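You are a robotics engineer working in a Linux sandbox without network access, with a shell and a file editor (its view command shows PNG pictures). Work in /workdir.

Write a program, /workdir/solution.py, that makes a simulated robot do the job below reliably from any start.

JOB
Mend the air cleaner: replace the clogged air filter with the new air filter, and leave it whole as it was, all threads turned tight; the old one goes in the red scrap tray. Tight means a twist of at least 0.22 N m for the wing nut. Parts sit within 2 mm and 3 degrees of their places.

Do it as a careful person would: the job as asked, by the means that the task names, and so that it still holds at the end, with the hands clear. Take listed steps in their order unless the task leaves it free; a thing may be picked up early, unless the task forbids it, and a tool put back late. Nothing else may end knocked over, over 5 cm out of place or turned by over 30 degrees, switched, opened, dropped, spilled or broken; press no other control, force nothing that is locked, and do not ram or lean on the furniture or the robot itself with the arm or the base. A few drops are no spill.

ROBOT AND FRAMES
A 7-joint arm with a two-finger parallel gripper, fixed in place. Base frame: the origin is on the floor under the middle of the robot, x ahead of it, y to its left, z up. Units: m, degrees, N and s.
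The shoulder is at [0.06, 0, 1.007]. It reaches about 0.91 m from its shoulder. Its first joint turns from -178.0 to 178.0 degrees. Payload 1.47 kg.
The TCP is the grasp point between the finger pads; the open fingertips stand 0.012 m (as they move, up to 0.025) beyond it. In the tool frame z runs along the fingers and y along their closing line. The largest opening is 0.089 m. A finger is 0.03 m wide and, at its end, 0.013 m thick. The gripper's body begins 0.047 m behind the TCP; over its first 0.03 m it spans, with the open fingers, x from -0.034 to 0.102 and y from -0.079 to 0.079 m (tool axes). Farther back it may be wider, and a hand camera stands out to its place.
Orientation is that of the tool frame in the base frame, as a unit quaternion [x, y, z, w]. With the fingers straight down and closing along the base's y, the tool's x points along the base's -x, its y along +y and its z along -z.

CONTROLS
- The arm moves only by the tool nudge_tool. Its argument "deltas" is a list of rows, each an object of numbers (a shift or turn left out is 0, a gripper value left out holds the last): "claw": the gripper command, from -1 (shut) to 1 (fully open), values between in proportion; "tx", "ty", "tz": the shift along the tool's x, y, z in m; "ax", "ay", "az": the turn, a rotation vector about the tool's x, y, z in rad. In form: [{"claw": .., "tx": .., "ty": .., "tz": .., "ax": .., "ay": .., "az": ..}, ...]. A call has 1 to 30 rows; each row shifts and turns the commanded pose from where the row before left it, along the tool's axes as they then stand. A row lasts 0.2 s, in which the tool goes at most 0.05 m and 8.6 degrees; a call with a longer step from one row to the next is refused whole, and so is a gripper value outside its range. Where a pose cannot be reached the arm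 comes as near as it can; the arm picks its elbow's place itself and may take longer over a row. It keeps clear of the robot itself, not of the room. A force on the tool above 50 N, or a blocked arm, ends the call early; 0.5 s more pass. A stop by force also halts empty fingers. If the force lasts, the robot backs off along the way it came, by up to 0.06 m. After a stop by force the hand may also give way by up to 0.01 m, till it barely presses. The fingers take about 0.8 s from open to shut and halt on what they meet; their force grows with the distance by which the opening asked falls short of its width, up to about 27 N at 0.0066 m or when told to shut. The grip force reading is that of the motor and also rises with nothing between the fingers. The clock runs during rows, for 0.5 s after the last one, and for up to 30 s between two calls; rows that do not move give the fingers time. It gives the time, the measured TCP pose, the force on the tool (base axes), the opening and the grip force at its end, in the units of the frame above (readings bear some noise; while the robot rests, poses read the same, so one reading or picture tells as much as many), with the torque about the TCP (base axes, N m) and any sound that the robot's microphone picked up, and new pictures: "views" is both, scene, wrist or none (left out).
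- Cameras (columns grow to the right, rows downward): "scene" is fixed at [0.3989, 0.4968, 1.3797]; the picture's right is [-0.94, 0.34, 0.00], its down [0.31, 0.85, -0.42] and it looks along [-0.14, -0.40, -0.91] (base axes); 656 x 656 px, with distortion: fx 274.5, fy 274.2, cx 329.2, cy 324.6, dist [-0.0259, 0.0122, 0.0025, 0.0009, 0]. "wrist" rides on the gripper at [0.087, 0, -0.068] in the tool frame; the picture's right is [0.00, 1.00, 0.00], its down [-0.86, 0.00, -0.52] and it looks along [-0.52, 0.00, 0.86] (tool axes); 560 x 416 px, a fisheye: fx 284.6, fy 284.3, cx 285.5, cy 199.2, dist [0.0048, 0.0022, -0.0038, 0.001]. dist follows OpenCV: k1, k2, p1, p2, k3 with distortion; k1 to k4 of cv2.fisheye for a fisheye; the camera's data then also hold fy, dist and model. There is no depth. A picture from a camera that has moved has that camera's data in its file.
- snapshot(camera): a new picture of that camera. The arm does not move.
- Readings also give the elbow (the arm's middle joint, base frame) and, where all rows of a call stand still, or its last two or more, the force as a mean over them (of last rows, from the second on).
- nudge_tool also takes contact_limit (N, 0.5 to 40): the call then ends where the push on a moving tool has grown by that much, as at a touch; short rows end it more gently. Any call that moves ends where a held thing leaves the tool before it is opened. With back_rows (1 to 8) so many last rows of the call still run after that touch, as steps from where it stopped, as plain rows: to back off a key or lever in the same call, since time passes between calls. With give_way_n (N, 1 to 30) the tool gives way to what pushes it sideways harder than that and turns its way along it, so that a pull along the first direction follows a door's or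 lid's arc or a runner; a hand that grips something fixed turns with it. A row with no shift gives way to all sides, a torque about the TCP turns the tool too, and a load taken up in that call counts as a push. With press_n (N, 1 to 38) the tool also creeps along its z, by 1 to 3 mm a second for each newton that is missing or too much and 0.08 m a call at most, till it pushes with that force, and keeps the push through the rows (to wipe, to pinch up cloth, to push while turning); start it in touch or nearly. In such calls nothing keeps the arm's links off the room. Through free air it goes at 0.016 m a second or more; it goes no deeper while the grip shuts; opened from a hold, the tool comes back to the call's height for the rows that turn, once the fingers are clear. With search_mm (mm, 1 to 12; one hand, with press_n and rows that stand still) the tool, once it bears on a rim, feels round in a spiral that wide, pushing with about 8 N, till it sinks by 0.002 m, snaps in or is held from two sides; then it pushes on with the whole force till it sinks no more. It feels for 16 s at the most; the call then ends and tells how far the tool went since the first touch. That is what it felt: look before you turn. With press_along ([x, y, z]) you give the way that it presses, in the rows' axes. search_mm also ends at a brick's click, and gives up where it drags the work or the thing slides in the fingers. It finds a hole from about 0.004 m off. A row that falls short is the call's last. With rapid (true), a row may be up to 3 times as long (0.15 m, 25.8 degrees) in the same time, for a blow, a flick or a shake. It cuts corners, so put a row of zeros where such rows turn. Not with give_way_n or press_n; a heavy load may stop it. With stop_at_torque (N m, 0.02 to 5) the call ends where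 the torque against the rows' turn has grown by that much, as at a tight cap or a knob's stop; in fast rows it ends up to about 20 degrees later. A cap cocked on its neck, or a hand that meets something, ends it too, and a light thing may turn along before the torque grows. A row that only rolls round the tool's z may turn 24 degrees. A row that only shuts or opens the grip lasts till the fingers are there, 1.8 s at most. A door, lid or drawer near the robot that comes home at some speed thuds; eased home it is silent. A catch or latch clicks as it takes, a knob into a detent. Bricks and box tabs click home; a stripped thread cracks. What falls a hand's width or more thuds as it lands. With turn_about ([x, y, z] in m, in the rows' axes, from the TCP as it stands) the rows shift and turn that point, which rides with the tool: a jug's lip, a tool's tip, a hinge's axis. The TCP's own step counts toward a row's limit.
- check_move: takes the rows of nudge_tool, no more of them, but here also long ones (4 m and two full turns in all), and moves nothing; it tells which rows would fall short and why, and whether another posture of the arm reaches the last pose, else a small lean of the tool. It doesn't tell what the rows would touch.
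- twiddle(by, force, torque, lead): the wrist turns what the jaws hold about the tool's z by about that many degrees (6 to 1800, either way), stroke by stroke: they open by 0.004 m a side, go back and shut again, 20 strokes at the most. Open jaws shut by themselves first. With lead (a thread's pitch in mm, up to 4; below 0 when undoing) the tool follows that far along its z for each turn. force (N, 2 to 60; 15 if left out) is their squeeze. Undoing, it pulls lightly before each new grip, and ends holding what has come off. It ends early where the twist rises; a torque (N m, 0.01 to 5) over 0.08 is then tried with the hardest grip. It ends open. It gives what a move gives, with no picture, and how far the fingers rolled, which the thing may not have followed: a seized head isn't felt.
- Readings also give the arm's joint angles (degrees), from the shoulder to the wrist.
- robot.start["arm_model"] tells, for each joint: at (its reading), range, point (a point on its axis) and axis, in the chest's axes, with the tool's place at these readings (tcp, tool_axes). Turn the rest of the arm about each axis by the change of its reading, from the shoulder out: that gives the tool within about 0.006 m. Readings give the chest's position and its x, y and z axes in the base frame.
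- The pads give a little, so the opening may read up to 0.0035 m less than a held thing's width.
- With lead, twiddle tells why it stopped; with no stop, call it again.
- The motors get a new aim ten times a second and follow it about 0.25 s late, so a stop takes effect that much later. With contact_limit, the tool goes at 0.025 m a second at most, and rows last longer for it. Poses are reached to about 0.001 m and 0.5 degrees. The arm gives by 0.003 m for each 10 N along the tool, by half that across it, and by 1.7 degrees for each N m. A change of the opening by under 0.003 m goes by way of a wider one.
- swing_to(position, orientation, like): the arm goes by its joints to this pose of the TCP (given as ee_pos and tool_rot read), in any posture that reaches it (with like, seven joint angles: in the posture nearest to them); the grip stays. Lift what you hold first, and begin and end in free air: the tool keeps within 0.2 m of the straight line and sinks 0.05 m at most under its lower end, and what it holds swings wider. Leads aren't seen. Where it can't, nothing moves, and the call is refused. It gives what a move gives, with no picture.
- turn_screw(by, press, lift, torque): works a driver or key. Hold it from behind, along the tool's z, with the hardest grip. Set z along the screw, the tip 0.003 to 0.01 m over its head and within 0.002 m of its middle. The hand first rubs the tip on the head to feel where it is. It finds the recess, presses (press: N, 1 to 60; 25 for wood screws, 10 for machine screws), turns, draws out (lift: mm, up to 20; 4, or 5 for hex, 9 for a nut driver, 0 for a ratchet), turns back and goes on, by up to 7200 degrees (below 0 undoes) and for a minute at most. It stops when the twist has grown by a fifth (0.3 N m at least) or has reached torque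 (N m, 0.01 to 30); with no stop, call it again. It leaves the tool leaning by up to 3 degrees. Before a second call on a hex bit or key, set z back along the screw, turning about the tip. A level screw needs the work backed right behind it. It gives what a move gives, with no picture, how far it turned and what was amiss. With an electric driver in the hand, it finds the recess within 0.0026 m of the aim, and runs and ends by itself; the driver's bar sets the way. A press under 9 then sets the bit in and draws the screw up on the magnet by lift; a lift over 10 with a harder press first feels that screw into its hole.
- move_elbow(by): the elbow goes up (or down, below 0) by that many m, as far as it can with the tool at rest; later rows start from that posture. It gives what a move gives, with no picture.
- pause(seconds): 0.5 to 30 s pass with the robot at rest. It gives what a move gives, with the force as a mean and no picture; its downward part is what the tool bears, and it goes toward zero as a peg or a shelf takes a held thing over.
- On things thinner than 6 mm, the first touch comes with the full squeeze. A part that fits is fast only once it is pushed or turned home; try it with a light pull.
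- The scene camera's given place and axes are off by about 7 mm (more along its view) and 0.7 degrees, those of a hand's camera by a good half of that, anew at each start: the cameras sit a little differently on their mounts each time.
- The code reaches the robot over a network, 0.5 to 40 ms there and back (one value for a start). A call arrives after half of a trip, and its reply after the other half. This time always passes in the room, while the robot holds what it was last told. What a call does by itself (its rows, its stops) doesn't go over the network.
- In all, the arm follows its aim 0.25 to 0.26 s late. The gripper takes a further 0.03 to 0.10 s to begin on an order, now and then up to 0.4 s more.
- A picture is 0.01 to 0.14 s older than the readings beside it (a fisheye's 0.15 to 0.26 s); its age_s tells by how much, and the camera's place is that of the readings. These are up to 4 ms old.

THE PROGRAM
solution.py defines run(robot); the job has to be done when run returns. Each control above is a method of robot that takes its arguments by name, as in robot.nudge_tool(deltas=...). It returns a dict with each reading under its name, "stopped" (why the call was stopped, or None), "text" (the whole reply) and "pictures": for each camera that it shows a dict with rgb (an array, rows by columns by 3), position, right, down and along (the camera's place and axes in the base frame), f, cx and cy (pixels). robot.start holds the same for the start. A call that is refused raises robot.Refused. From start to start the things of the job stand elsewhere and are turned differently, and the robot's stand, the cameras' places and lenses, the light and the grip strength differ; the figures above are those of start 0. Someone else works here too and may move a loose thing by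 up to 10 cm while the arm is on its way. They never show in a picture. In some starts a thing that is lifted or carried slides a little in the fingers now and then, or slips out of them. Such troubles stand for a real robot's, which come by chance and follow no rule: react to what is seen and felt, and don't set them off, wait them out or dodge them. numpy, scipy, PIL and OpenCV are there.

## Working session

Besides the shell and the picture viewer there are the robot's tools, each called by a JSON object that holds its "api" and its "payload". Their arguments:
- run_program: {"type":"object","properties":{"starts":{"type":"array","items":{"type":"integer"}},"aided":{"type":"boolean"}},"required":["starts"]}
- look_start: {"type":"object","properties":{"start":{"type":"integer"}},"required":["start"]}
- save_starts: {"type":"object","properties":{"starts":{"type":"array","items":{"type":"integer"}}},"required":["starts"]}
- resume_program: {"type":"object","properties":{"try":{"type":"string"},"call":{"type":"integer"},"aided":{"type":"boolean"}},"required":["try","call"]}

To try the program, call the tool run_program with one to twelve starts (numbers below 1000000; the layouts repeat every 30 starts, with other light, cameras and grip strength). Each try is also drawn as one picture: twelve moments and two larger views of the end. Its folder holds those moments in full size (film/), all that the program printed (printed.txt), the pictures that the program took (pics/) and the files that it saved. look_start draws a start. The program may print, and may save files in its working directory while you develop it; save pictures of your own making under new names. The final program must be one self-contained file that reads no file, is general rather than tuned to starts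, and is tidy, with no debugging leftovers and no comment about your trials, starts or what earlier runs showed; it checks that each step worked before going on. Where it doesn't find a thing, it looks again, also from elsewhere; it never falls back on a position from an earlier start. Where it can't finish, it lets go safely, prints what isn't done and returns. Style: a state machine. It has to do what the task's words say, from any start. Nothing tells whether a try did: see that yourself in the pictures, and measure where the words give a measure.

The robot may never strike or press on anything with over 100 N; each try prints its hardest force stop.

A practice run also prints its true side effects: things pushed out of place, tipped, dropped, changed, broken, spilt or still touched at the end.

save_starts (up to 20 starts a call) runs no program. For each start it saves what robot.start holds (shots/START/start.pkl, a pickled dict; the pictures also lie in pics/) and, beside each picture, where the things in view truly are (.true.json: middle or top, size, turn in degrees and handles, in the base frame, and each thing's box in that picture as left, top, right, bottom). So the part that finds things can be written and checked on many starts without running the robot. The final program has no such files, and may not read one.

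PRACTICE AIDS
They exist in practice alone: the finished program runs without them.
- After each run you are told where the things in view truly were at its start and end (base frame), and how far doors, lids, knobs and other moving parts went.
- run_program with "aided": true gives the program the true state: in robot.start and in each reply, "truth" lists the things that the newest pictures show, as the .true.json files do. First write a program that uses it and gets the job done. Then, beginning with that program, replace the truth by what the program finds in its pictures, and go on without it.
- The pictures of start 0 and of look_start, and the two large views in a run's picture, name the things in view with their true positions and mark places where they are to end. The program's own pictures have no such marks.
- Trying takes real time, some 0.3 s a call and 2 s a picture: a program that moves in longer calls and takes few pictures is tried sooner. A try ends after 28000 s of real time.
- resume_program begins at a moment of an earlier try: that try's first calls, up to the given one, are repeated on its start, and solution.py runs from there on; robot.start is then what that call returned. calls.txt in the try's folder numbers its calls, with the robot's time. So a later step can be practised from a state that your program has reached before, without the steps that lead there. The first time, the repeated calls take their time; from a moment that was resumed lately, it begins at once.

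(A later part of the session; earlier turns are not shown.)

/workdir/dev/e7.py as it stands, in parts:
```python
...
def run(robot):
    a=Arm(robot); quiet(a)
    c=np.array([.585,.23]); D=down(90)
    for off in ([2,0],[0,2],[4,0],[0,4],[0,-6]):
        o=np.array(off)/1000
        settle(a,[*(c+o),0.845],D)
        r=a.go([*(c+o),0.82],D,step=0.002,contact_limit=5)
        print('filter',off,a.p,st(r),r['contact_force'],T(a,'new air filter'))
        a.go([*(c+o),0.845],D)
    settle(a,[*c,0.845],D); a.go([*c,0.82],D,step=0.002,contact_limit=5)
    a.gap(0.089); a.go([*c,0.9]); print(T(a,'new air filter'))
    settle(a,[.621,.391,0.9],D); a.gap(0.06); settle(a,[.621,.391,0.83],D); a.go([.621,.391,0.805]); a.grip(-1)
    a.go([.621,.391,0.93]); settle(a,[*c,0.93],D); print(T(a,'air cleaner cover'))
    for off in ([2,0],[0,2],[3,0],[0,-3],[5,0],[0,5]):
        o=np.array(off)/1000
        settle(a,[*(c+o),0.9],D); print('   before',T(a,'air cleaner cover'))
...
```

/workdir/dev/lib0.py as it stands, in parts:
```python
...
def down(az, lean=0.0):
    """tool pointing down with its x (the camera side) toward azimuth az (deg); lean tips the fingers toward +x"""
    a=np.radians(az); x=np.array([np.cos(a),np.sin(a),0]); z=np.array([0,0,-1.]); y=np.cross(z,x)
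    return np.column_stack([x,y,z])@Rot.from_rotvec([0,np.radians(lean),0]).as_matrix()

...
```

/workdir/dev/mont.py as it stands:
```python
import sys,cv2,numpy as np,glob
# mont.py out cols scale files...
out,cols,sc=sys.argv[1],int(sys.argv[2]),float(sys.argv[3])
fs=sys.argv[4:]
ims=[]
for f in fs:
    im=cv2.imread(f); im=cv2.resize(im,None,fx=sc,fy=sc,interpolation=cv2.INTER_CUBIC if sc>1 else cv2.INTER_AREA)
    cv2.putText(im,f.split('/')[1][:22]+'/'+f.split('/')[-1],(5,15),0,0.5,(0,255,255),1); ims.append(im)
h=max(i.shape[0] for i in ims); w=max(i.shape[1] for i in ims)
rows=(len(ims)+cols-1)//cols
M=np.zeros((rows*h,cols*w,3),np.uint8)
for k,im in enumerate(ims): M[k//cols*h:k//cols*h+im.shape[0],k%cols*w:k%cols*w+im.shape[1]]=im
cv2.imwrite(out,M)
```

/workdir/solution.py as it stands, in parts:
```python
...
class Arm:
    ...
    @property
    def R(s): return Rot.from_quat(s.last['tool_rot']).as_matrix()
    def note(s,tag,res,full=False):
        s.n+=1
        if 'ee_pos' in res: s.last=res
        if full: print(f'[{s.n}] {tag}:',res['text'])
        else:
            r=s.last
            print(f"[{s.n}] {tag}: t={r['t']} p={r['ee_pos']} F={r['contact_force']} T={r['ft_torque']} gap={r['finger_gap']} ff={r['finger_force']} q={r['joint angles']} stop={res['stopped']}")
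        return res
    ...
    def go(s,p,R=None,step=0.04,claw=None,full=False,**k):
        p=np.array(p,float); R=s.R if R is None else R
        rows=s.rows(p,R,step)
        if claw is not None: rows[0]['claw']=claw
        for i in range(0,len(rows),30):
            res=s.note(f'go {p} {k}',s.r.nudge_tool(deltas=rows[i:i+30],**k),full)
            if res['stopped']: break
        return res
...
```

```bash
cd /workdir; cat > dev/crop.py <<'E'
import sys,cv2,numpy as np
# crop.py out cols scale file:x0,y0,x1,y1 ...
out,cols,sc=sys.argv[1],int(sys.argv[2]),float(sys.argv[3]); ims=[]
for a in sys.argv[4:]:
    f,b=a.split(':'); x0,y0,x1,y1=map(int,b.split(','))
    im=cv2.resize(cv2.imread(f)[y0:y1,x0:x1],None,fx=sc,fy=sc,interpolation=cv2.INTER_CUBIC); ims.append(im)
h=max(i.shape[0] for i in ims); w=max(i.shape[1] for i in ims)
rows=(len(ims)+cols-1)//cols
M=np.zeros((rows*h,cols*w,3),np.uint8)
for k,im in enumerate(ims): M[k//cols*h:k//cols*h+im.shape[0],k%cols*w:k%cols*w+im.shape[1]]=im
cv2.imwrite(out,M)
E
P=runs/006_start0/pics; ls runs/007_start0/pics/*png | tail -17 | xargs -n1 basename | tr '\n' ' '; python3 dev/crop.py /tmp/m.png 3 2.6 $P/156_wrist.png:160,40,410,330 $P/167_wrist.png:160,40,410,330 $P/175_wrist.png:160,80,410,370 $P/153_wrist.png:160,130,410,420 $P/194_wrist.png:160,60,410,350 $P/207_wrist.png:160,0,410,290; python3 dev/mont.py /tmp/m2.png 4 0.85 $(ls runs/007_start0/pics/*wrist.png | tail -15 | head -12)
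```

```text
223_wrist.png 226_wrist.png 231_wrist.png 235_wrist.png 239_wrist.png 246_wrist.png 258_wrist.png 266_wrist.png 268_wrist.png 272_wrist.png 279_wrist.png 288_wrist.png 292_wrist.png 294_wrist.png 297_wrist.png 299_wrist.png 378_wrist.png 
```

View /tmp/m.png

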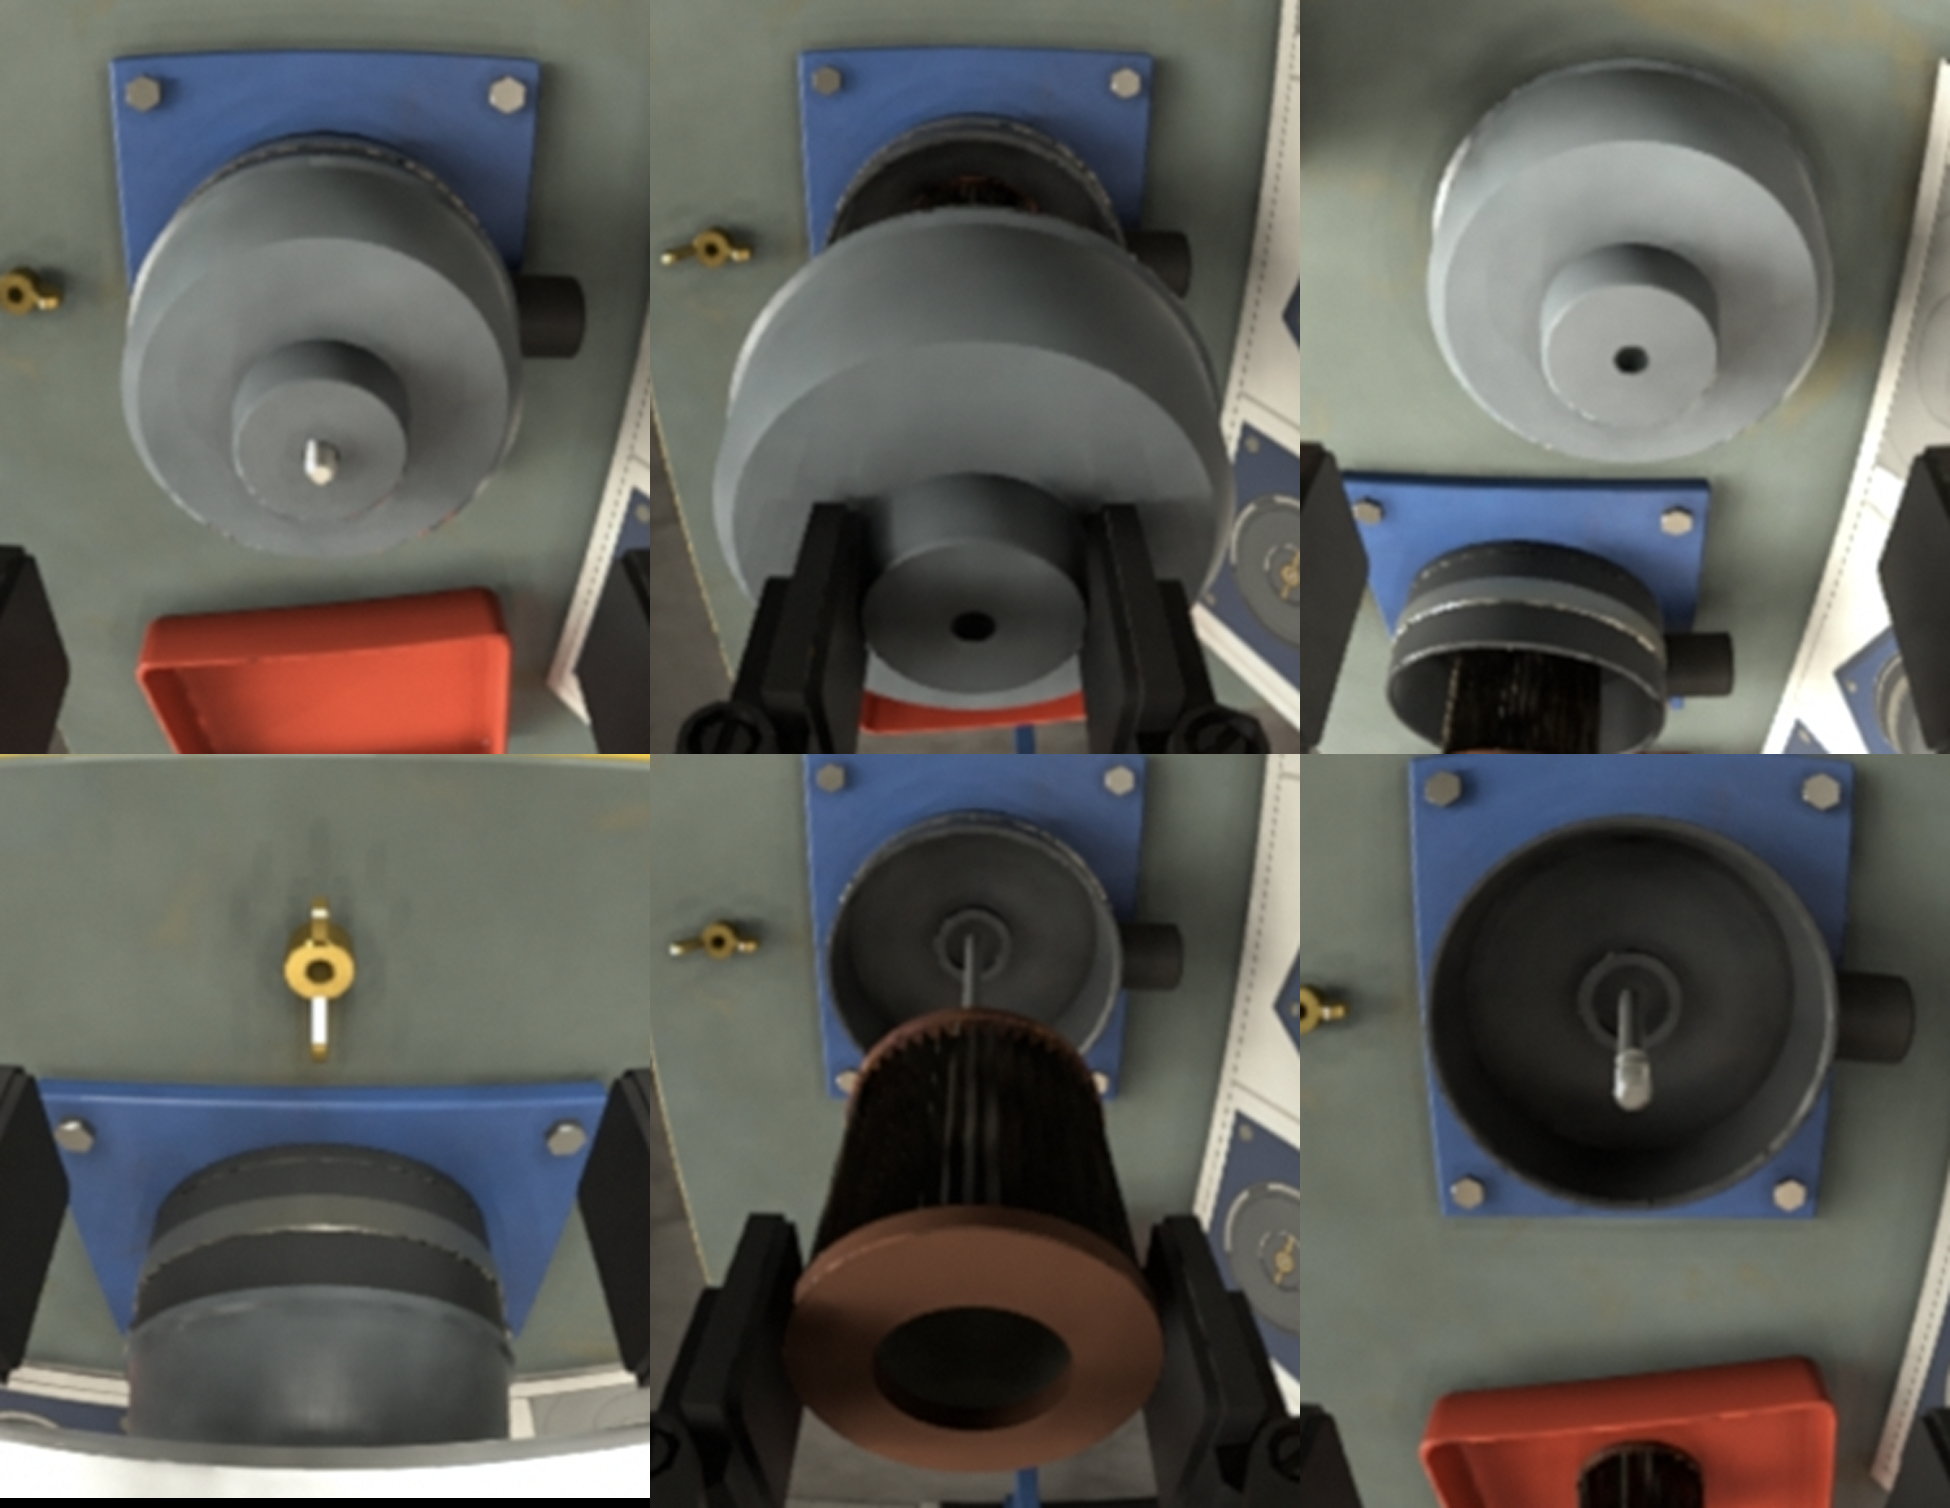

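View /tmp/m2.png

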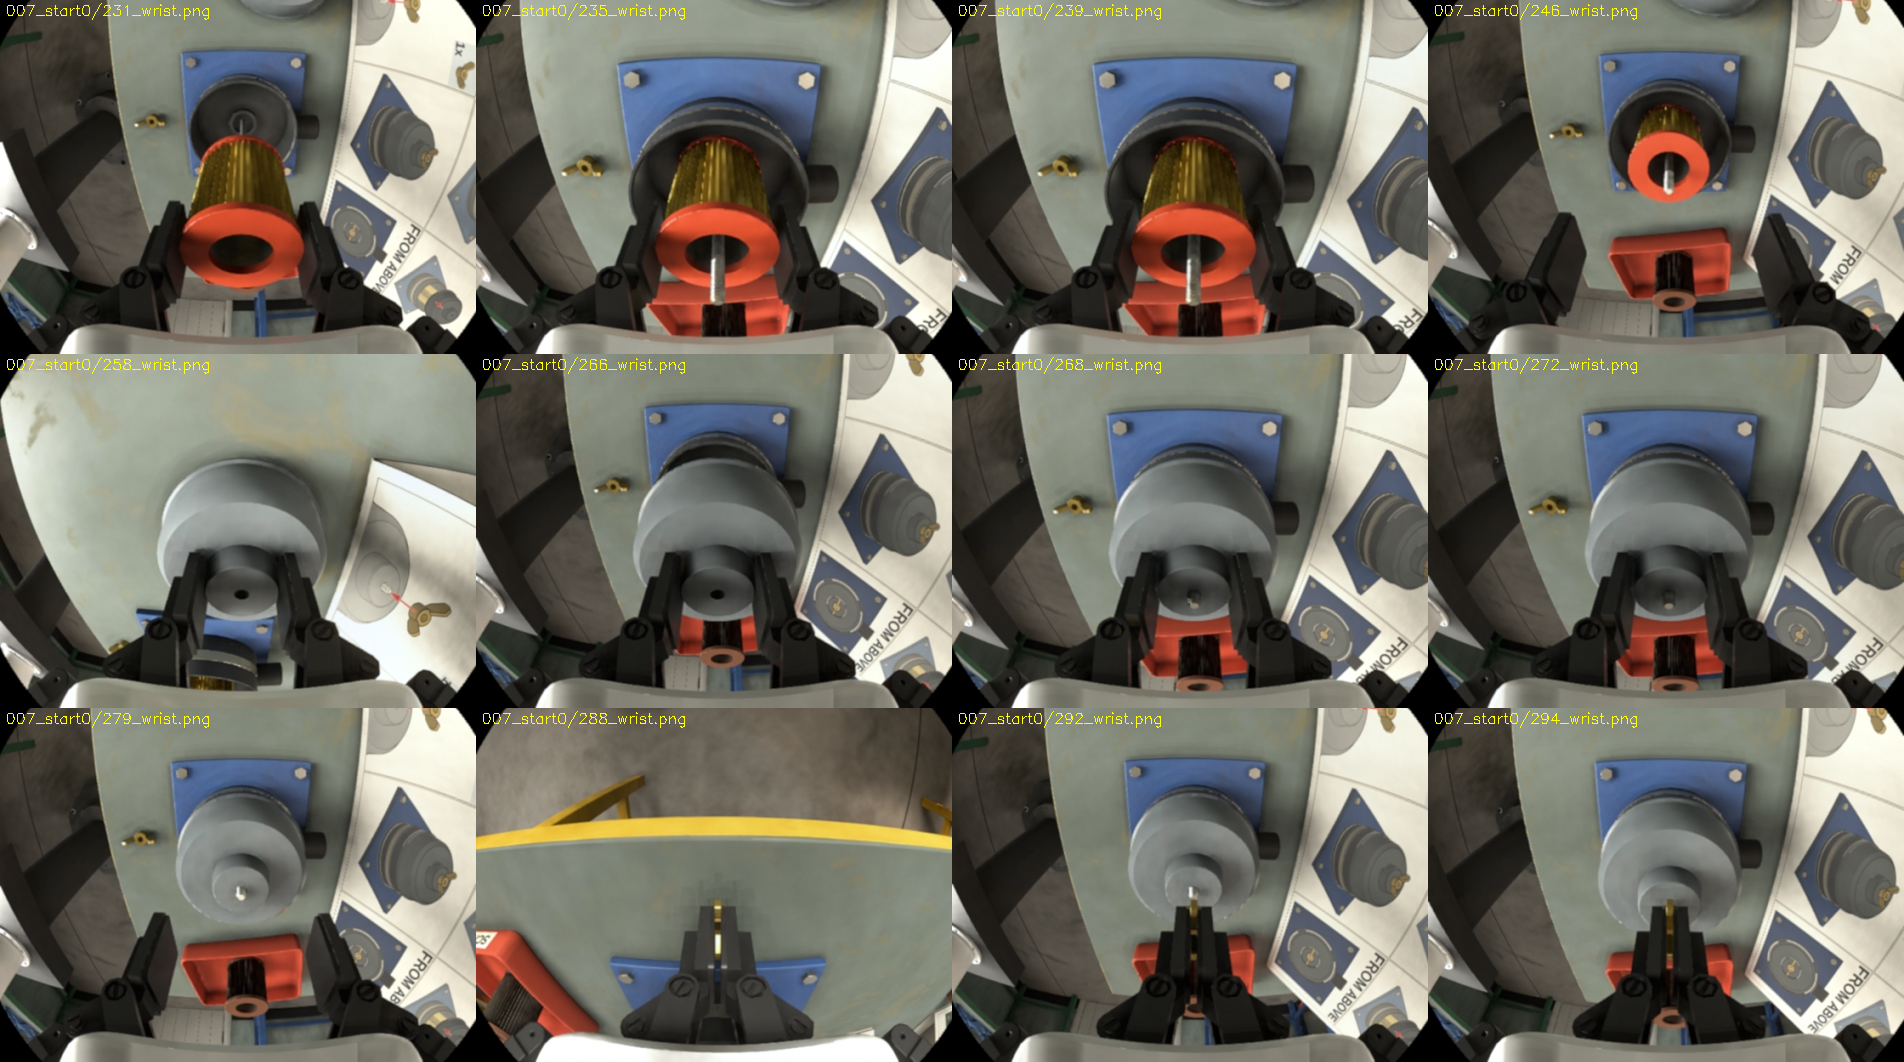

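```bash
cd /workdir; cat > dev/cam.py <<'E'
import json,numpy as np,cv2,pickle
np.set_printoptions(precision=4, suppress=True, linewidth=160)
def load(f):
    d=json.load(open(f.replace('.png','.json'))); d['rgb']=cv2.imread(f)[:,:,::-1].copy(); return d
def project(d,P):
    R=np.array([d['right'],d['down'],d['along']]); q=(np.asarray(P)-np.array(d['position']))@R.T
    k=d['dist']
    if d['model']=='fisheye':
        r=np.hypot(q[...,0],q[...,1])+1e-12; t=np.arctan2(r,q[...,2]); t2=t*t
        s=t*(1+t2*(k[0]+t2*(k[1]+t2*(k[2]+t2*k[3]))))/r; x,y=q[...,0]*s,q[...,1]*s
    else:
        z=np.maximum(q[...,2],1e-3); a,b=q[...,0]/z,q[...,1]/z; r2=a*a+b*b; g=1+r2*(k[0]+r2*(k[1]+r2*k[4]))
        x=a*g+2*k[2]*a*b+k[3]*(r2+2*a*a); y=b*g+k[2]*(r2+2*b*b)+2*k[3]*a*b
    return np.stack([d['f']*x+d['cx'],d['fy']*y+d['cy']],-1)
def true(i):
    T={}
    for c in('scene','wrist'):
        for th in json.load(open(f'/workdir/shots/{i}/pics/000_{c}.true.json'))['things']: T[th['name']]=th
    return T
E
cat > /tmp/t.py <<'E'
import sys; sys.path.insert(0,'/workdir/dev')
from cam import *
out=[]
for i,cam in [(12,'scene'),(11,'scene'),(18,'scene'),(2,'wrist'),(4,'wrist'),(9,'scene')]:
    d=load(f'shots/{i}/pics/000_{cam}.png'); T=true(i); c=T['air cleaner cover']['centre']; a=np.radians(T['air cleaner cover']['yaw'])
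    X,Y=np.meshgrid(np.arange(-.55,.4,.001),np.arange(.35,-.22,-.001))
    P=np.stack([c[0]+X*np.cos(a)-Y*np.sin(a),c[1]+X*np.sin(a)+Y*np.cos(a),X*0+.74],-1)
    uv=project(d,P).astype(np.float32); im=cv2.remap(d['rgb'][:,:,::-1],uv[...,0],uv[...,1],cv2.INTER_CUBIC)
    for x in np.arange(-.5,.4,.1):
        for y in np.arange(-.2,.31,.1): cv2.circle(im,(int(round((x+.55)*1000)),int(round((.35-y)*1000))),2,(0,255,255),-1)
    out.append(im)
cv2.imwrite('/tmp/m.png',np.vstack([np.hstack(out[k:k+2]) for k in(0,2,4)]))
E
python3 /tmp/t.py
```

```text
(no output)
```

View /tmp/m.png

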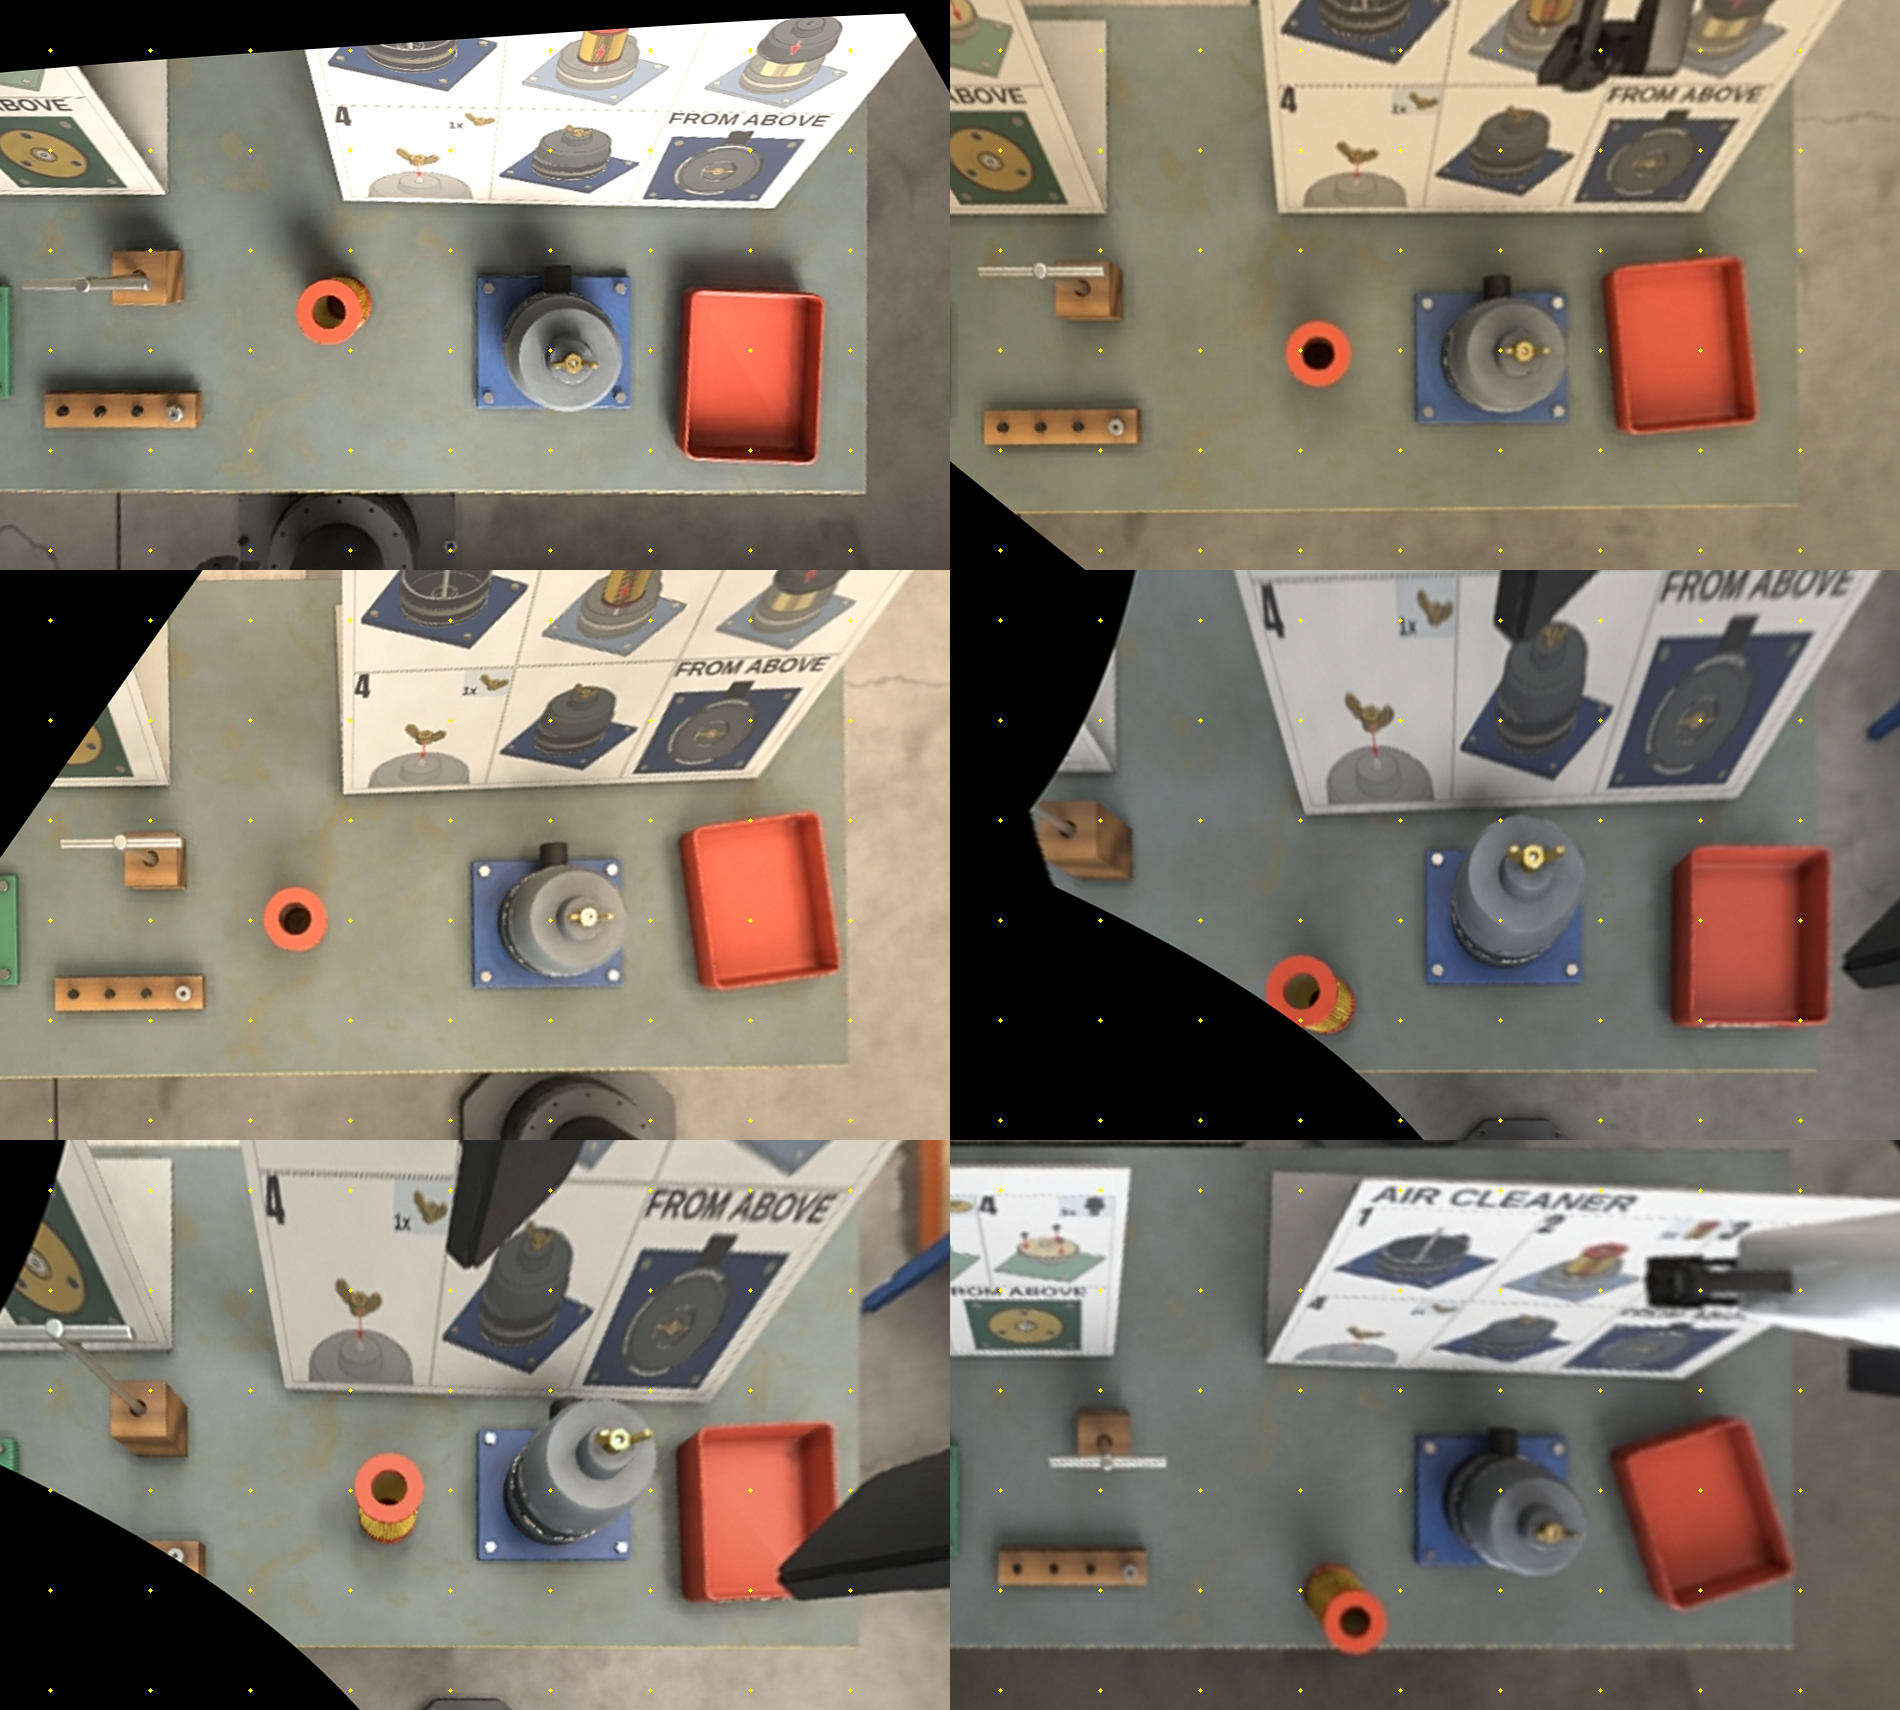

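```bash
cd /workdir; cat > dev/kin.py <<'E'
import sys; sys.path.insert(0,'/workdir/dev')
from cam import *
from lib0 import down,Rot
from scipy.optimize import least_squares
s=pickle.load(open('/workdir/shots/0/start.pkl','rb')); M=s['arm_model']; C=np.array([0,0,1.007])
def fk(q):
    R=np.eye(3); t=np.zeros(3); pts=[]; axes=[]
    for a,p,d in zip(M['axis'],M['point'],np.radians(np.array(q)-M['at'])):
        p=np.array(p); a=np.array(a)/np.linalg.norm(a); pts.append(R@p+t+C); axes.append(R@a)
        Ri=Rot.from_rotvec(a*d).as_matrix(); t=R@(p-Ri@p)+t; R=R@Ri
    return R@M['tcp']+t+C, R@np.array(M['tool_axes']).T, pts, axes
def ik(p,R,q0):
    def f(q):
        P,Q,_,_=fk(q); return np.r_[(P-p)*1000,Rot.from_matrix(R.T@Q).as_rotvec()*300,(q[2]-q0[2])*.05]
    r=least_squares(f,q0); return r.x,np.linalg.norm(r.fun[:6])
def span(p,R):
    v=np.array([.06,0,1.007])-(p-R[:,2]*.247); a=v@R[:,2]; return np.hypot(a,np.linalg.norm(v-a*R[:,2])-.076)
if __name__=='__main__':
  for i in (7,9,24,10,16,13,22,6,28,1):
    T=true(i); c=np.array(T['air cleaner cover']['centre']); psi=T['air cleaner cover']['yaw']; ey=np.array([-np.sin(np.radians(psi)),np.cos(np.radians(psi)),0])
    for name,p in (('filt',np.r_[T['new air filter']['centre'][:2],.80]),('nut',np.r_[(c-ey*.105)[:2],.774]),('clean',np.r_[c[:2],.815])):
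      o=''
      for lim in(.63,.61,.59):
        b=np.degrees(np.arctan2(p[1],p[0]-.06)); lean=0
        while span(p,down(b,lean))>lim: lean+=1
        q,e=ik(p,down(b,lean),[b,40,0,60,0,60,0]); P,Q,pts,ax=fk(q)
        # fore arm axis from its start near the elbow to the wrist
        f0=pts[4]-ax[4]*.3425
        segs=[(pts[0],pts[3]),(pts[3],f0),(f0,pts[4]),(pts[4],pts[6])]
        cl=9
        for yt in(.23,.255,.28):
          for a_,b_ in segs:
            S=np.linspace(a_,b_,40); cl=min(cl,np.min(np.hypot((S-c)@ey-yt,S[:,2]-1.005)))
        o+=f' | lean {lean} q4 {q[3]:.0f} e {e:.1f} clear {cl:.3f}'
      print(i,name,'r=%.2f'%np.hypot(p[0]-.06,p[1]),o)
E
python3 dev/kin.py
```

```text
7 filt r=0.77  | lean 15 q4 52 e 0.0 clear 0.096 | lean 21 q4 65 e 0.0 clear 0.103 | lean 26 q4 72 e 0.0 clear 0.095
7 nut r=0.72  | lean 3 q4 52 e 0.0 clear 0.087 | lean 8 q4 64 e 0.0 clear 0.115 | lean 13 q4 73 e 0.0 clear 0.130
7 clean r=0.62  | lean 0 q4 88 e 0.0 clear 0.147 | lean 0 q4 88 e 0.0 clear 0.147 | lean 0 q4 88 e 0.0 clear 0.147
9 filt r=0.76  | lean 13 q4 52 e 0.0 clear 0.096 | lean 18 q4 63 e 0.0 clear 0.118 | lean 24 q4 73 e 0.0 clear 0.110
9 nut r=0.70  | lean 0 q4 55 e 0.0 clear 0.096 | lean 4 q4 65 e 0.0 clear 0.117 | lean 8 q4 73 e 0.0 clear 0.133
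9 clean r=0.60  | lean 0 q4 94 e 0.0 clear 0.148 | lean 0 q4 94 e 0.0 clear 0.148 | lean 0 q4 94 e 0.0 clear 0.148
24 filt r=0.74  | lean 9 q4 52 e 0.0 clear 0.102 | lean 14 q4 64 e 0.0 clear 0.099 | lean 19 q4 73 e 0.0 clear 0.090
24 nut r=0.70  | lean 0 q4 55 e 0.0 clear 0.096 | lean 4 q4 65 e 0.0 clear 0.117 | lean 8 q4 73 e 0.0 clear 0.133
24 clean r=0.60  | lean 0 q4 94 e 0.0 clear 0.148 | lean 0 q4 94 e 0.0 clear 0.148 | lean 0 q4 94 e 0.0 clear 0.148
10 filt r=0.73  | lean 7 q4 52 e 0.0 clear 0.106 | lean 12 q4 64 e 0.0 clear 0.104 | lean 17 q4 73 e 0.0 clear 0.095
10 nut r=0.74  | lean 8 q4 53 e 0.0 clear 0.092 | lean 13 q4 65 e 0.0 clear 0.117 | lean 18 q4 73 e 0.0 clear 0.113
10 clean r=0.64  | lean 0 q4 81 e 0.0 clear 0.142 | lean 0 q4 81 e 0.0 clear 0.142 | lean 0 q4 81 e 0.0 clear 0.142
16 filt r=0.73  | lean 6 q4 54 e 0.0 clear 0.109 | lean 10 q4 63 e 0.0 clear 0.107 | lean 15 q4 73 e 0.0 clear 0.099
16 nut r=0.74  | lean 8 q4 53 e 0.0 clear 0.092 | lean 13 q4 65 e 0.0 clear 0.117 | lean 18 q4 73 e 0.0 clear 0.113
16 clean r=0.64  | lean 0 q4 81 e 0.0 clear 0.142 | lean 0 q4 81 e 0.0 clear 0.142 | lean 0 q4 81 e 0.0 clear 0.142
13 filt r=0.72  | lean 3 q4 51 e 0.0 clear 0.083 | lean 8 q4 64 e 0.0 clear 0.076 | lean 13 q4 73 e 0.0 clear 0.063
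13 nut r=0.75  | lean 11 q4 51 e 0.0 clear 0.095 | lean 17 q4 64 e 0.0 clear 0.096 | lean 22 q4 72 e 0.0 clear 0.089
13 clean r=0.65  | lean 0 q4 77 e 0.0 clear 0.134 | lean 0 q4 77 e 0.0 clear 0.134 | lean 0 q4 77 e 0.0 clear 0.134
22 filt r=0.72  | lean 4 q4 52 e 0.0 clear 0.078 | lean 9 q4 64 e 0.0 clear 0.069 | lean 14 q4 74 e 0.0 clear 0.056
22 nut r=0.76  | lean 13 q4 52 e 0.0 clear 0.087 | lean 18 q4 63 e 0.0 clear 0.104 | lean 24 q4 73 e 0.0 clear 0.096
22 clean r=0.67  | lean 0 q4 72 e 0.0 clear 0.138 | lean 0 q4 72 e 0.0 clear 0.138 | lean 1 q4 73 e 0.0 clear 0.137
6 filt r=0.71  | lean 2 q4 54 e 0.0 clear 0.090 | lean 6 q4 64 e 0.0 clear 0.085 | lean 11 q4 73 e 0.0 clear 0.074
6 nut r=0.76  | lean 13 q4 52 e 0.0 clear 0.087 | lean 18 q4 63 e 0.0 clear 0.104 | lean 24 q4 73 e 0.0 clear 0.096
6 clean r=0.67  | lean 0 q4 72 e 0.0 clear 0.138 | lean 0 q4 72 e 0.0 clear 0.138 | lean 1 q4 73 e 0.0 clear 0.137
28 filt r=0.73  | lean 7 q4 51 e 0.0 clear 0.099 | lean 12 q4 64 e 0.0 clear 0.097 | lean 17 q4 73 e 0.0 clear 0.087
28 nut r=0.75  | lean 11 q4 51 e 0.0 clear 0.095 | lean 17 q4 64 e 0.0 clear 0.096 | lean 22 q4 72 e 0.0 clear 0.089
28 clean r=0.65  | lean 0 q4 77 e 0.0 clear 0.134 | lean 0 q4 77 e 0.0 clear 0.134 | lean 0 q4 77 e 0.0 clear 0.134
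1 filt r=0.63  | lean 0 q4 86 e 0.0 clear 0.114 | lean 0 q4 86 e 0.0 clear 0.114 | lean 0 q4 86 e 0.0 clear 0.114
1 nut r=0.73  | lean 6 q4 52 e 0.0 clear 0.104 | lean 11 q4 64 e 0.0 clear 0.111 | lean 16 q4 73 e 0.0 clear 0.106
1 clean r=0.62  | lean 0 q4 87 e 0.0 clear 0.137 | lean 0 q4 87 e 0.0 clear 0.137 | lean 0 q4 87 e 0.0 clear 0.137
```

```bash
mkdir -p /workdir/src; cd /workdir; cat > src/10_geom.py <<'E'
# ---------------------------------------------------------------- geometry

UP = np.array([0.0, 0.0, 1.0])


def wrap(deg, period=360.0):
    return (deg + period / 2) % period - period / 2


def heading(deg):
    return np.array([np.cos(np.radians(deg)), np.sin(np.radians(deg)), 0.0])


def azimuth(v):
    return float(np.degrees(np.arctan2(v[1], v[0])))


def turn(axis, deg):
    return Rotation.from_rotvec(np.asarray(axis, float) * np.radians(deg)).as_matrix()


def at(xy, z):
    return np.array([xy[0], xy[1], z], float)


def flat(a, b):
    return float(np.hypot(a[0] - b[0], a[1] - b[1]))


def down(az, lean=0.0):
    """Fingers down, the hand's camera toward azimuth az; lean tips the fingers toward that side."""
    x = heading(az)
    return np.column_stack([x, np.cross(-UP, x), -UP]) @ turn([0, 1, 0], lean)


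def ring(radius, z, n=48):
    """Points and tangents of a circle about the z axis."""
    t = np.linspace(0, 2 * np.pi, n, endpoint=False)
    return (np.column_stack([radius * np.cos(t), radius * np.sin(t), np.full(n, z)]),
            np.column_stack([-np.sin(t), np.cos(t), np.zeros(n)]))


class View:
    """A picture and its camera; mount is a correction (shift, rotation vector) in the camera's axes."""

    def __init__(self, picture, mount=None):
        self.picture = picture
        self.rgb = np.asarray(picture["rgb"], np.float32)
        self.focal = np.array([picture["f"], picture.get("fy", picture["f"])], float)
        self.middle = np.array([picture["cx"], picture["cy"]], float)
        self.dist = np.asarray(picture.get("dist", np.zeros(5)), float)
        self.fisheye = picture.get("model") == "fisheye"
        self.given = Rotation.from_matrix(np.column_stack([picture[k] for k in ("right", "down", "along")])).as_matrix()
        self.remount(np.zeros(6) if mount is None else mount)

    def remount(self, mount):
        self.origin = np.asarray(self.picture["position"], float) + self.given @ mount[:3]
        self.axes = self.given @ Rotation.from_rotvec(mount[3:]).as_matrix()

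    def project(self, points):
        q = (np.asarray(points, float) - self.origin) @ self.axes
        k = self.dist
        if self.fisheye:
            r = np.hypot(q[..., 0], q[..., 1]) + 1e-12
            t = np.minimum(np.arctan2(r, q[..., 2]), 1.6)
            s = t * t
            xy = q[..., :2] * (t * (1 + s * (k[0] + s * (k[1] + s * (k[2] + s * k[3])))) / r)[..., None]
        else:
            a, b = np.moveaxis(np.clip(q[..., :2] / np.maximum(q[..., 2:], 1e-6), -3, 3), -1, 0)
            s = a * a + b * b
            g = 1 + s * (k[0] + s * (k[1] + s * k[4]))
            xy = np.stack([a * g + 2 * k[2] * a * b + k[3] * (s + 2 * a * a),
                           b * g + k[2] * (s + 2 * b * b) + 2 * k[3] * a * b], -1)
        return xy * self.focal + self.middle

    def inside(self, uv, margin=2):
        h, w = self.rgb.shape[:2]
        return ((uv[..., 0] > margin) & (uv[..., 0] < w - 1 - margin)
                & (uv[..., 1] > margin) & (uv[..., 1] < h - 1 - margin))

    def sample(self, image, points):
        return pick(image, self.project(points))

    @cached_property
    def tint(self):
        """Red and blue against green, as logarithms, which shade leaves unchanged."""
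        log = np.log(cv2.GaussianBlur(self.rgb, (0, 0), 0.8) + 8.0)
        return np.dstack([log[..., 0] - log[..., 1], log[..., 2] - log[..., 1]])

    @cached_property
    def light(self):
        return np.log(cv2.GaussianBlur(self.rgb.mean(2), (0, 0), 0.6) + 8.0)

    @cached_property
    def red(self):
        return ramp(self.tint[..., 0] - 0.5 * np.abs(self.tint[..., 1]), 0.3, 0.5)

    @cached_property
    def blue(self):
        return ramp(self.tint[..., 1] - 0.5 * self.tint[..., 0], 0.2, 0.45)


def ramp(values, low, high):
    return np.clip((values - low) / (high - low), 0, 1).astype(np.float32)


def pick(image, uv):
    """Bilinear samples of an image at an array of pixel places; zero outside of it."""
    uv = np.asarray(uv, np.float32)
    count = uv.size // 2
    padded = np.zeros((-(-count // 1024) * 1024, 2), np.float32)
    padded[:count] = uv.reshape(-1, 2)
    out = cv2.remap(image, padded.reshape(-1, 1024, 2), None, cv2.INTER_LINEAR)
    return out.reshape(-1, *image.shape[2:])[:count].reshape(uv.shape[:-1] + image.shape[2:])


class Grid:
    """A level grid of cells about a middle, with its columns along azimuth yaw."""

    def __init__(self, middle, half, cell, yaw=0.0):
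        self.middle, self.cell, self.rot = at(middle, 0), cell, turn(UP, yaw)
        self.half = int(round(half / cell))
        steps = np.arange(-self.half, self.half + 1) * cell
        self.x, self.y = np.meshgrid(steps, steps)

    def points(self, z):
        return np.dstack([self.x, self.y, np.full_like(self.x, z)]) @ self.rot.T + self.middle

    def place(self, column, row, z):
        return self.rot @ [(column - self.half) * self.cell, (row - self.half) * self.cell, z] + self.middle

    def index(self, points):
        return ((np.asarray(points) - self.middle) @ self.rot)[..., :2] / self.cell + self.half
E
cat > src/00_head.py <<'E'
"""Replace the air cleaner's clogged filter with the new one and close the cleaner again."""

from functools import cached_property

import cv2
import numpy as np
from scipy import ndimage
from scipy.optimize import least_squares
from scipy.spatial.transform import Rotation

BENCH_Z = 0.74
TRAY_SIZE = (0.125, 0.16, 0.032)


E
cat > src/20_find.py <<'E'


def find_trays(view, middle, half, bench_z):
    """Red patches of about the tray's size, the likeliest first: (score, place)."""
    grid = Grid(middle, half, 0.004)
    mask = (view.sample(view.red, grid.points(bench_z + 0.02)) > 0.5).astype(np.uint8)
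    mask = cv2.morphologyEx(mask, cv2.MORPH_OPEN, np.ones((3, 3), np.uint8))
    found = []
    for contour in cv2.findContours(mask, cv2.RETR_EXTERNAL, cv2.CHAIN_APPROX_NONE)[0]:
        centre, sides, _ = cv2.minAreaRect(contour)
        area = cv2.contourArea(contour) * grid.cell ** 2
        if area < 0.005:
            continue
        sides = np.sort(sides) * grid.cell
        misfit = np.abs(np.log(sides / (np.array(TRAY_SIZE[:2]) + 0.01))).sum() + 1 - area / sides.prod()
        found.append((-misfit, grid.place(*centre, bench_z)))
    return sorted(found, key=lambda f: -f[0])
E
cat > /tmp/t.py <<'E'
import sys; sys.path.insert(0,'/workdir/dev')
from cam import load,true,pickle
import glob
for f in sorted(glob.glob('/workdir/src/[0-2]*.py')): exec(open(f).read())
for i in range(30):
    s=pickle.load(open(f'shots/{i}/start.pkl','rb')); T=true(i)
    o=f'{i}'
    for c in('scene','wrist'):
        v=View(s['pictures'][c]); F=[f for f in find_trays(v,(0,0),1.0,.74) if .3<flat(f[1],(.06,0))<.9]
        o+=f' | {c} '+' '.join('%.2f:%.0f'%(sc,1000*flat(p,T['scrap']['top'])) for sc,p in F)
    print(o)
E
python3 /tmp/t.py
```

```text
0 | scene -0.19:7 | wrist 
1 | scene -0.19:8 -1.00:1112 -1.02:1100 | wrist -0.56:10 -0.95:1120 -1.10:1106
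2 | scene -0.37:7 | wrist -0.11:9
3 | scene -0.13:15 -0.93:1114 -2.43:1459 | wrist -0.11:4 -0.99:1069
4 | scene -0.25:9 | wrist -0.29:3
5 | scene -0.11:12 -0.88:1148 -1.10:1127 | wrist -0.58:4 -0.91:1113 -0.93:1105
6 | scene -0.12:3 | wrist 
7 | scene -0.29:5 | wrist -0.72:7
8 | scene -0.26:38 | wrist -0.15:8
9 | scene -0.10:17 | wrist -0.33:2
10 | scene -0.11:12 | wrist -0.10:5
11 | scene -0.11:12 -2.79:1316 | wrist 
12 | scene -0.14:9 | wrist -0.32:2
13 | scene -0.14:5 | wrist -0.15:9
14 | scene -0.21:14 | wrist 
15 | scene -0.14:4 | wrist -0.10:2
16 | scene -0.13:8 | wrist -0.15:2
17 | scene -0.17:9 | wrist 
18 | scene -0.14:11 | wrist -0.44:3
19 | scene -0.14:10 | wrist -0.15:8
20 | scene -0.21:11 | wrist -0.81:10
21 | scene -0.19:9 | wrist -0.38:5
22 | scene -0.15:10 | wrist -0.50:4
23 | scene -0.21:24 | wrist -0.51:11
24 | scene -0.13:21 | wrist -0.10:9
25 | scene -0.20:15 | wrist -0.32:3
26 | scene -0.14:17 -1.73:1369 -1.75:1099 | wrist 
27 | scene -0.16:5 -1.12:1085 -2.61:1300 | wrist -0.29:5
28 | scene -0.08:8 -2.75:1429 | wrist -0.14:4
29 | scene -0.21:17 | wrist -0.22:6
```

```bash
cd /workdir; cat > src/50_arm.py <<'E'


# ---------------------------------------------------------------- the arm

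FULL_GAP = 0.089
WRIST_BACK, WRIST_SIDE = 0.247, 0.076
EASY_SPAN, FULL_SPAN = 0.622, 0.640
MAX_ROLL = 150.0


class Trouble(Exception):
    """A step did not work as planned."""


class Arm:
    """Moves given as a point, the azimuth of the camera's side of the hand, and a lean toward that side."""

    def __init__(self, robot):
        self.robot = robot
        self.now = robot.start
        self.mount = np.zeros(6)
        self.shoulder = np.array(robot.start["chest position"]) + robot.start["arm_model"]["point"][1]

    @property
    def pos(self):
        return np.array(self.now["ee_pos"], float)

    @property
    def rot(self):
        return Rotation.from_quat(self.now["tool_rot"]).as_matrix()

    @property
    def az(self):
        return azimuth(self.rot[:, 1]) + 90.0

    @property
    def lean(self):
        return float(np.degrees(np.arcsin(self.rot[2, 0])))

    @property
    def gap(self):
        return self.now["finger_gap"]

    def bearing(self, point):
        return azimuth(np.asarray(point)[:2] - self.shoulder[:2])

    def roll_at(self, point, az):
        """About the reading of the last joint in this pose."""
        return wrap(self.bearing(point) - az)

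    def span(self, point, az, lean):
        """How far the wrist is from the shoulder in this pose."""
        axis = down(az, lean)[:, 2]
        v = self.shoulder - (point - axis * WRIST_BACK)
        return float(np.hypot(v @ axis, np.linalg.norm(v - (v @ axis) * axis) - WRIST_SIDE))

    def least_lean(self, point, az, limit=EASY_SPAN):
        leans = sorted(np.arange(-36.0, 37.0), key=abs)
        spans = [self.span(point, az, lean) for lean in leans]
        return next((lean for lean, s in zip(leans, spans) if s <= limit), leans[int(np.argmin(spans))])

    def call(self, control, **arguments):
        self.now = getattr(self.robot, control)(**arguments)
        return self.now["stopped"]

    def rows(self, rows, **options):
        for first in range(0, len(rows), 30):
            stopped = self.call("nudge_tool", deltas=rows[first:first + 30], **options)
            if stopped:
                return stopped
        return None

    def go(self, point, az=None, lean=None, step=0.035, **options):
        """Goes in a straight line, turning the way that keeps the last joint in its range."""
        point = np.asarray(point, float)
        az = self.az if az is None else az
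        lean = self.lean if lean is None else lean
        start, az0, lean0 = self.pos, self.az, self.lean
        roll0 = self.roll_at(start, az0)
        roll0 += 360 * round((self.now["joint angles"][6] - roll0) / 360)
        swing = wrap(az - az0)
        if abs(swing) > 20:
            swing = wrap(self.bearing(point) - self.bearing(start)) - (self.roll_at(point, az) - roll0)
        count = int(max(np.linalg.norm(point - start) / step, np.hypot(swing, lean - lean0) / 7.5)) + 1
        rows, here, rot = [], start, self.rot
        for part in np.arange(1, count + 1) / count:
            there, aim = start + (point - start) * part, down(az0 + swing * part, lean0 + (lean - lean0) * part)
            values = np.r_[rot.T @ (there - here), Rotation.from_matrix(rot.T @ aim).as_rotvec()]
            rows.append(dict(zip(("tx", "ty", "tz", "ax", "ay", "az"), map(float, values))))
            here, rot = there, aim
        return self.rows(rows, **options)

    def swing(self, point, az, lean):
        """Goes by the joints into a posture with the elbow up."""
        like = [self.bearing(point), 10, 0, 85, 0, 85, self.roll_at(point, az)]
        return self.call("swing_to", position=[float(v) for v in point], like=[float(v) for v in like],
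                         orientation=[float(v) for v in Rotation.from_matrix(down(az, lean)).as_quat()])

    def look(self, camera="wrist"):
        picture = self.robot.snapshot(camera=camera)["pictures"][camera]
        return View(picture, self.mount if camera == "wrist" else None)
E
cat > dev/e8.py <<'E'

def run(robot):
    T={t['name']:t for t in robot.start['truth']}
    a=Arm(robot)
    def rep(tag,s): print(tag,a.now['t'],a.pos.round(4),'az %.1f lean %.1f'%(a.az,a.lean),a.now['joint angles'],s)
    v=View(robot.start['pictures']['scene'])
    tray=[f for f in find_trays(v,(0,0),1.0,.74) if .3<flat(f[1],(.06,0))<.9][0][1]
    rep('up',a.go(at(a.pos,max(a.pos[2],1.12))))
    b=a.bearing(tray)
    rep('swing',a.swing(at(tray,1.10)-heading(b)*.055,b,22)); a.look()
    c=np.array(T['air cleaner cover']['centre']); psi=T['air cleaner cover']['yaw']; b=a.bearing(c)
    p=at(c,1.03); rep('over',a.go(p,b,a.least_lean(p,b))); a.look()
    for z,rel in((.95,110),(.95,0),(.95,-110),(.90,-90),(.90,90)):
        p=at(c,z); rep('cal',a.go(p,b-rel,a.least_lean(p,b-rel,FULL_SPAN))); a.look()
    p=at(c-heading(psi)*.2,.98); az=a.bearing(p)-np.clip(a.roll_at(p,psi-90),-140,140)
    rep('side',a.go(p,az,a.least_lean(p,az))); a.look()
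    f=np.array(T['new air filter']['centre']); p=at(f,.86); az=a.bearing(p)-np.clip(a.roll_at(p,psi-90),-140,140)
    a.go(at(f,.93),az,a.least_lean(at(f,.93),az))
    rep('filt',a.go(p,az,a.least_lean(p,az))); a.look()
E
cat src/*.py dev/e8.py > solution.py
```

```text
(no output)
```

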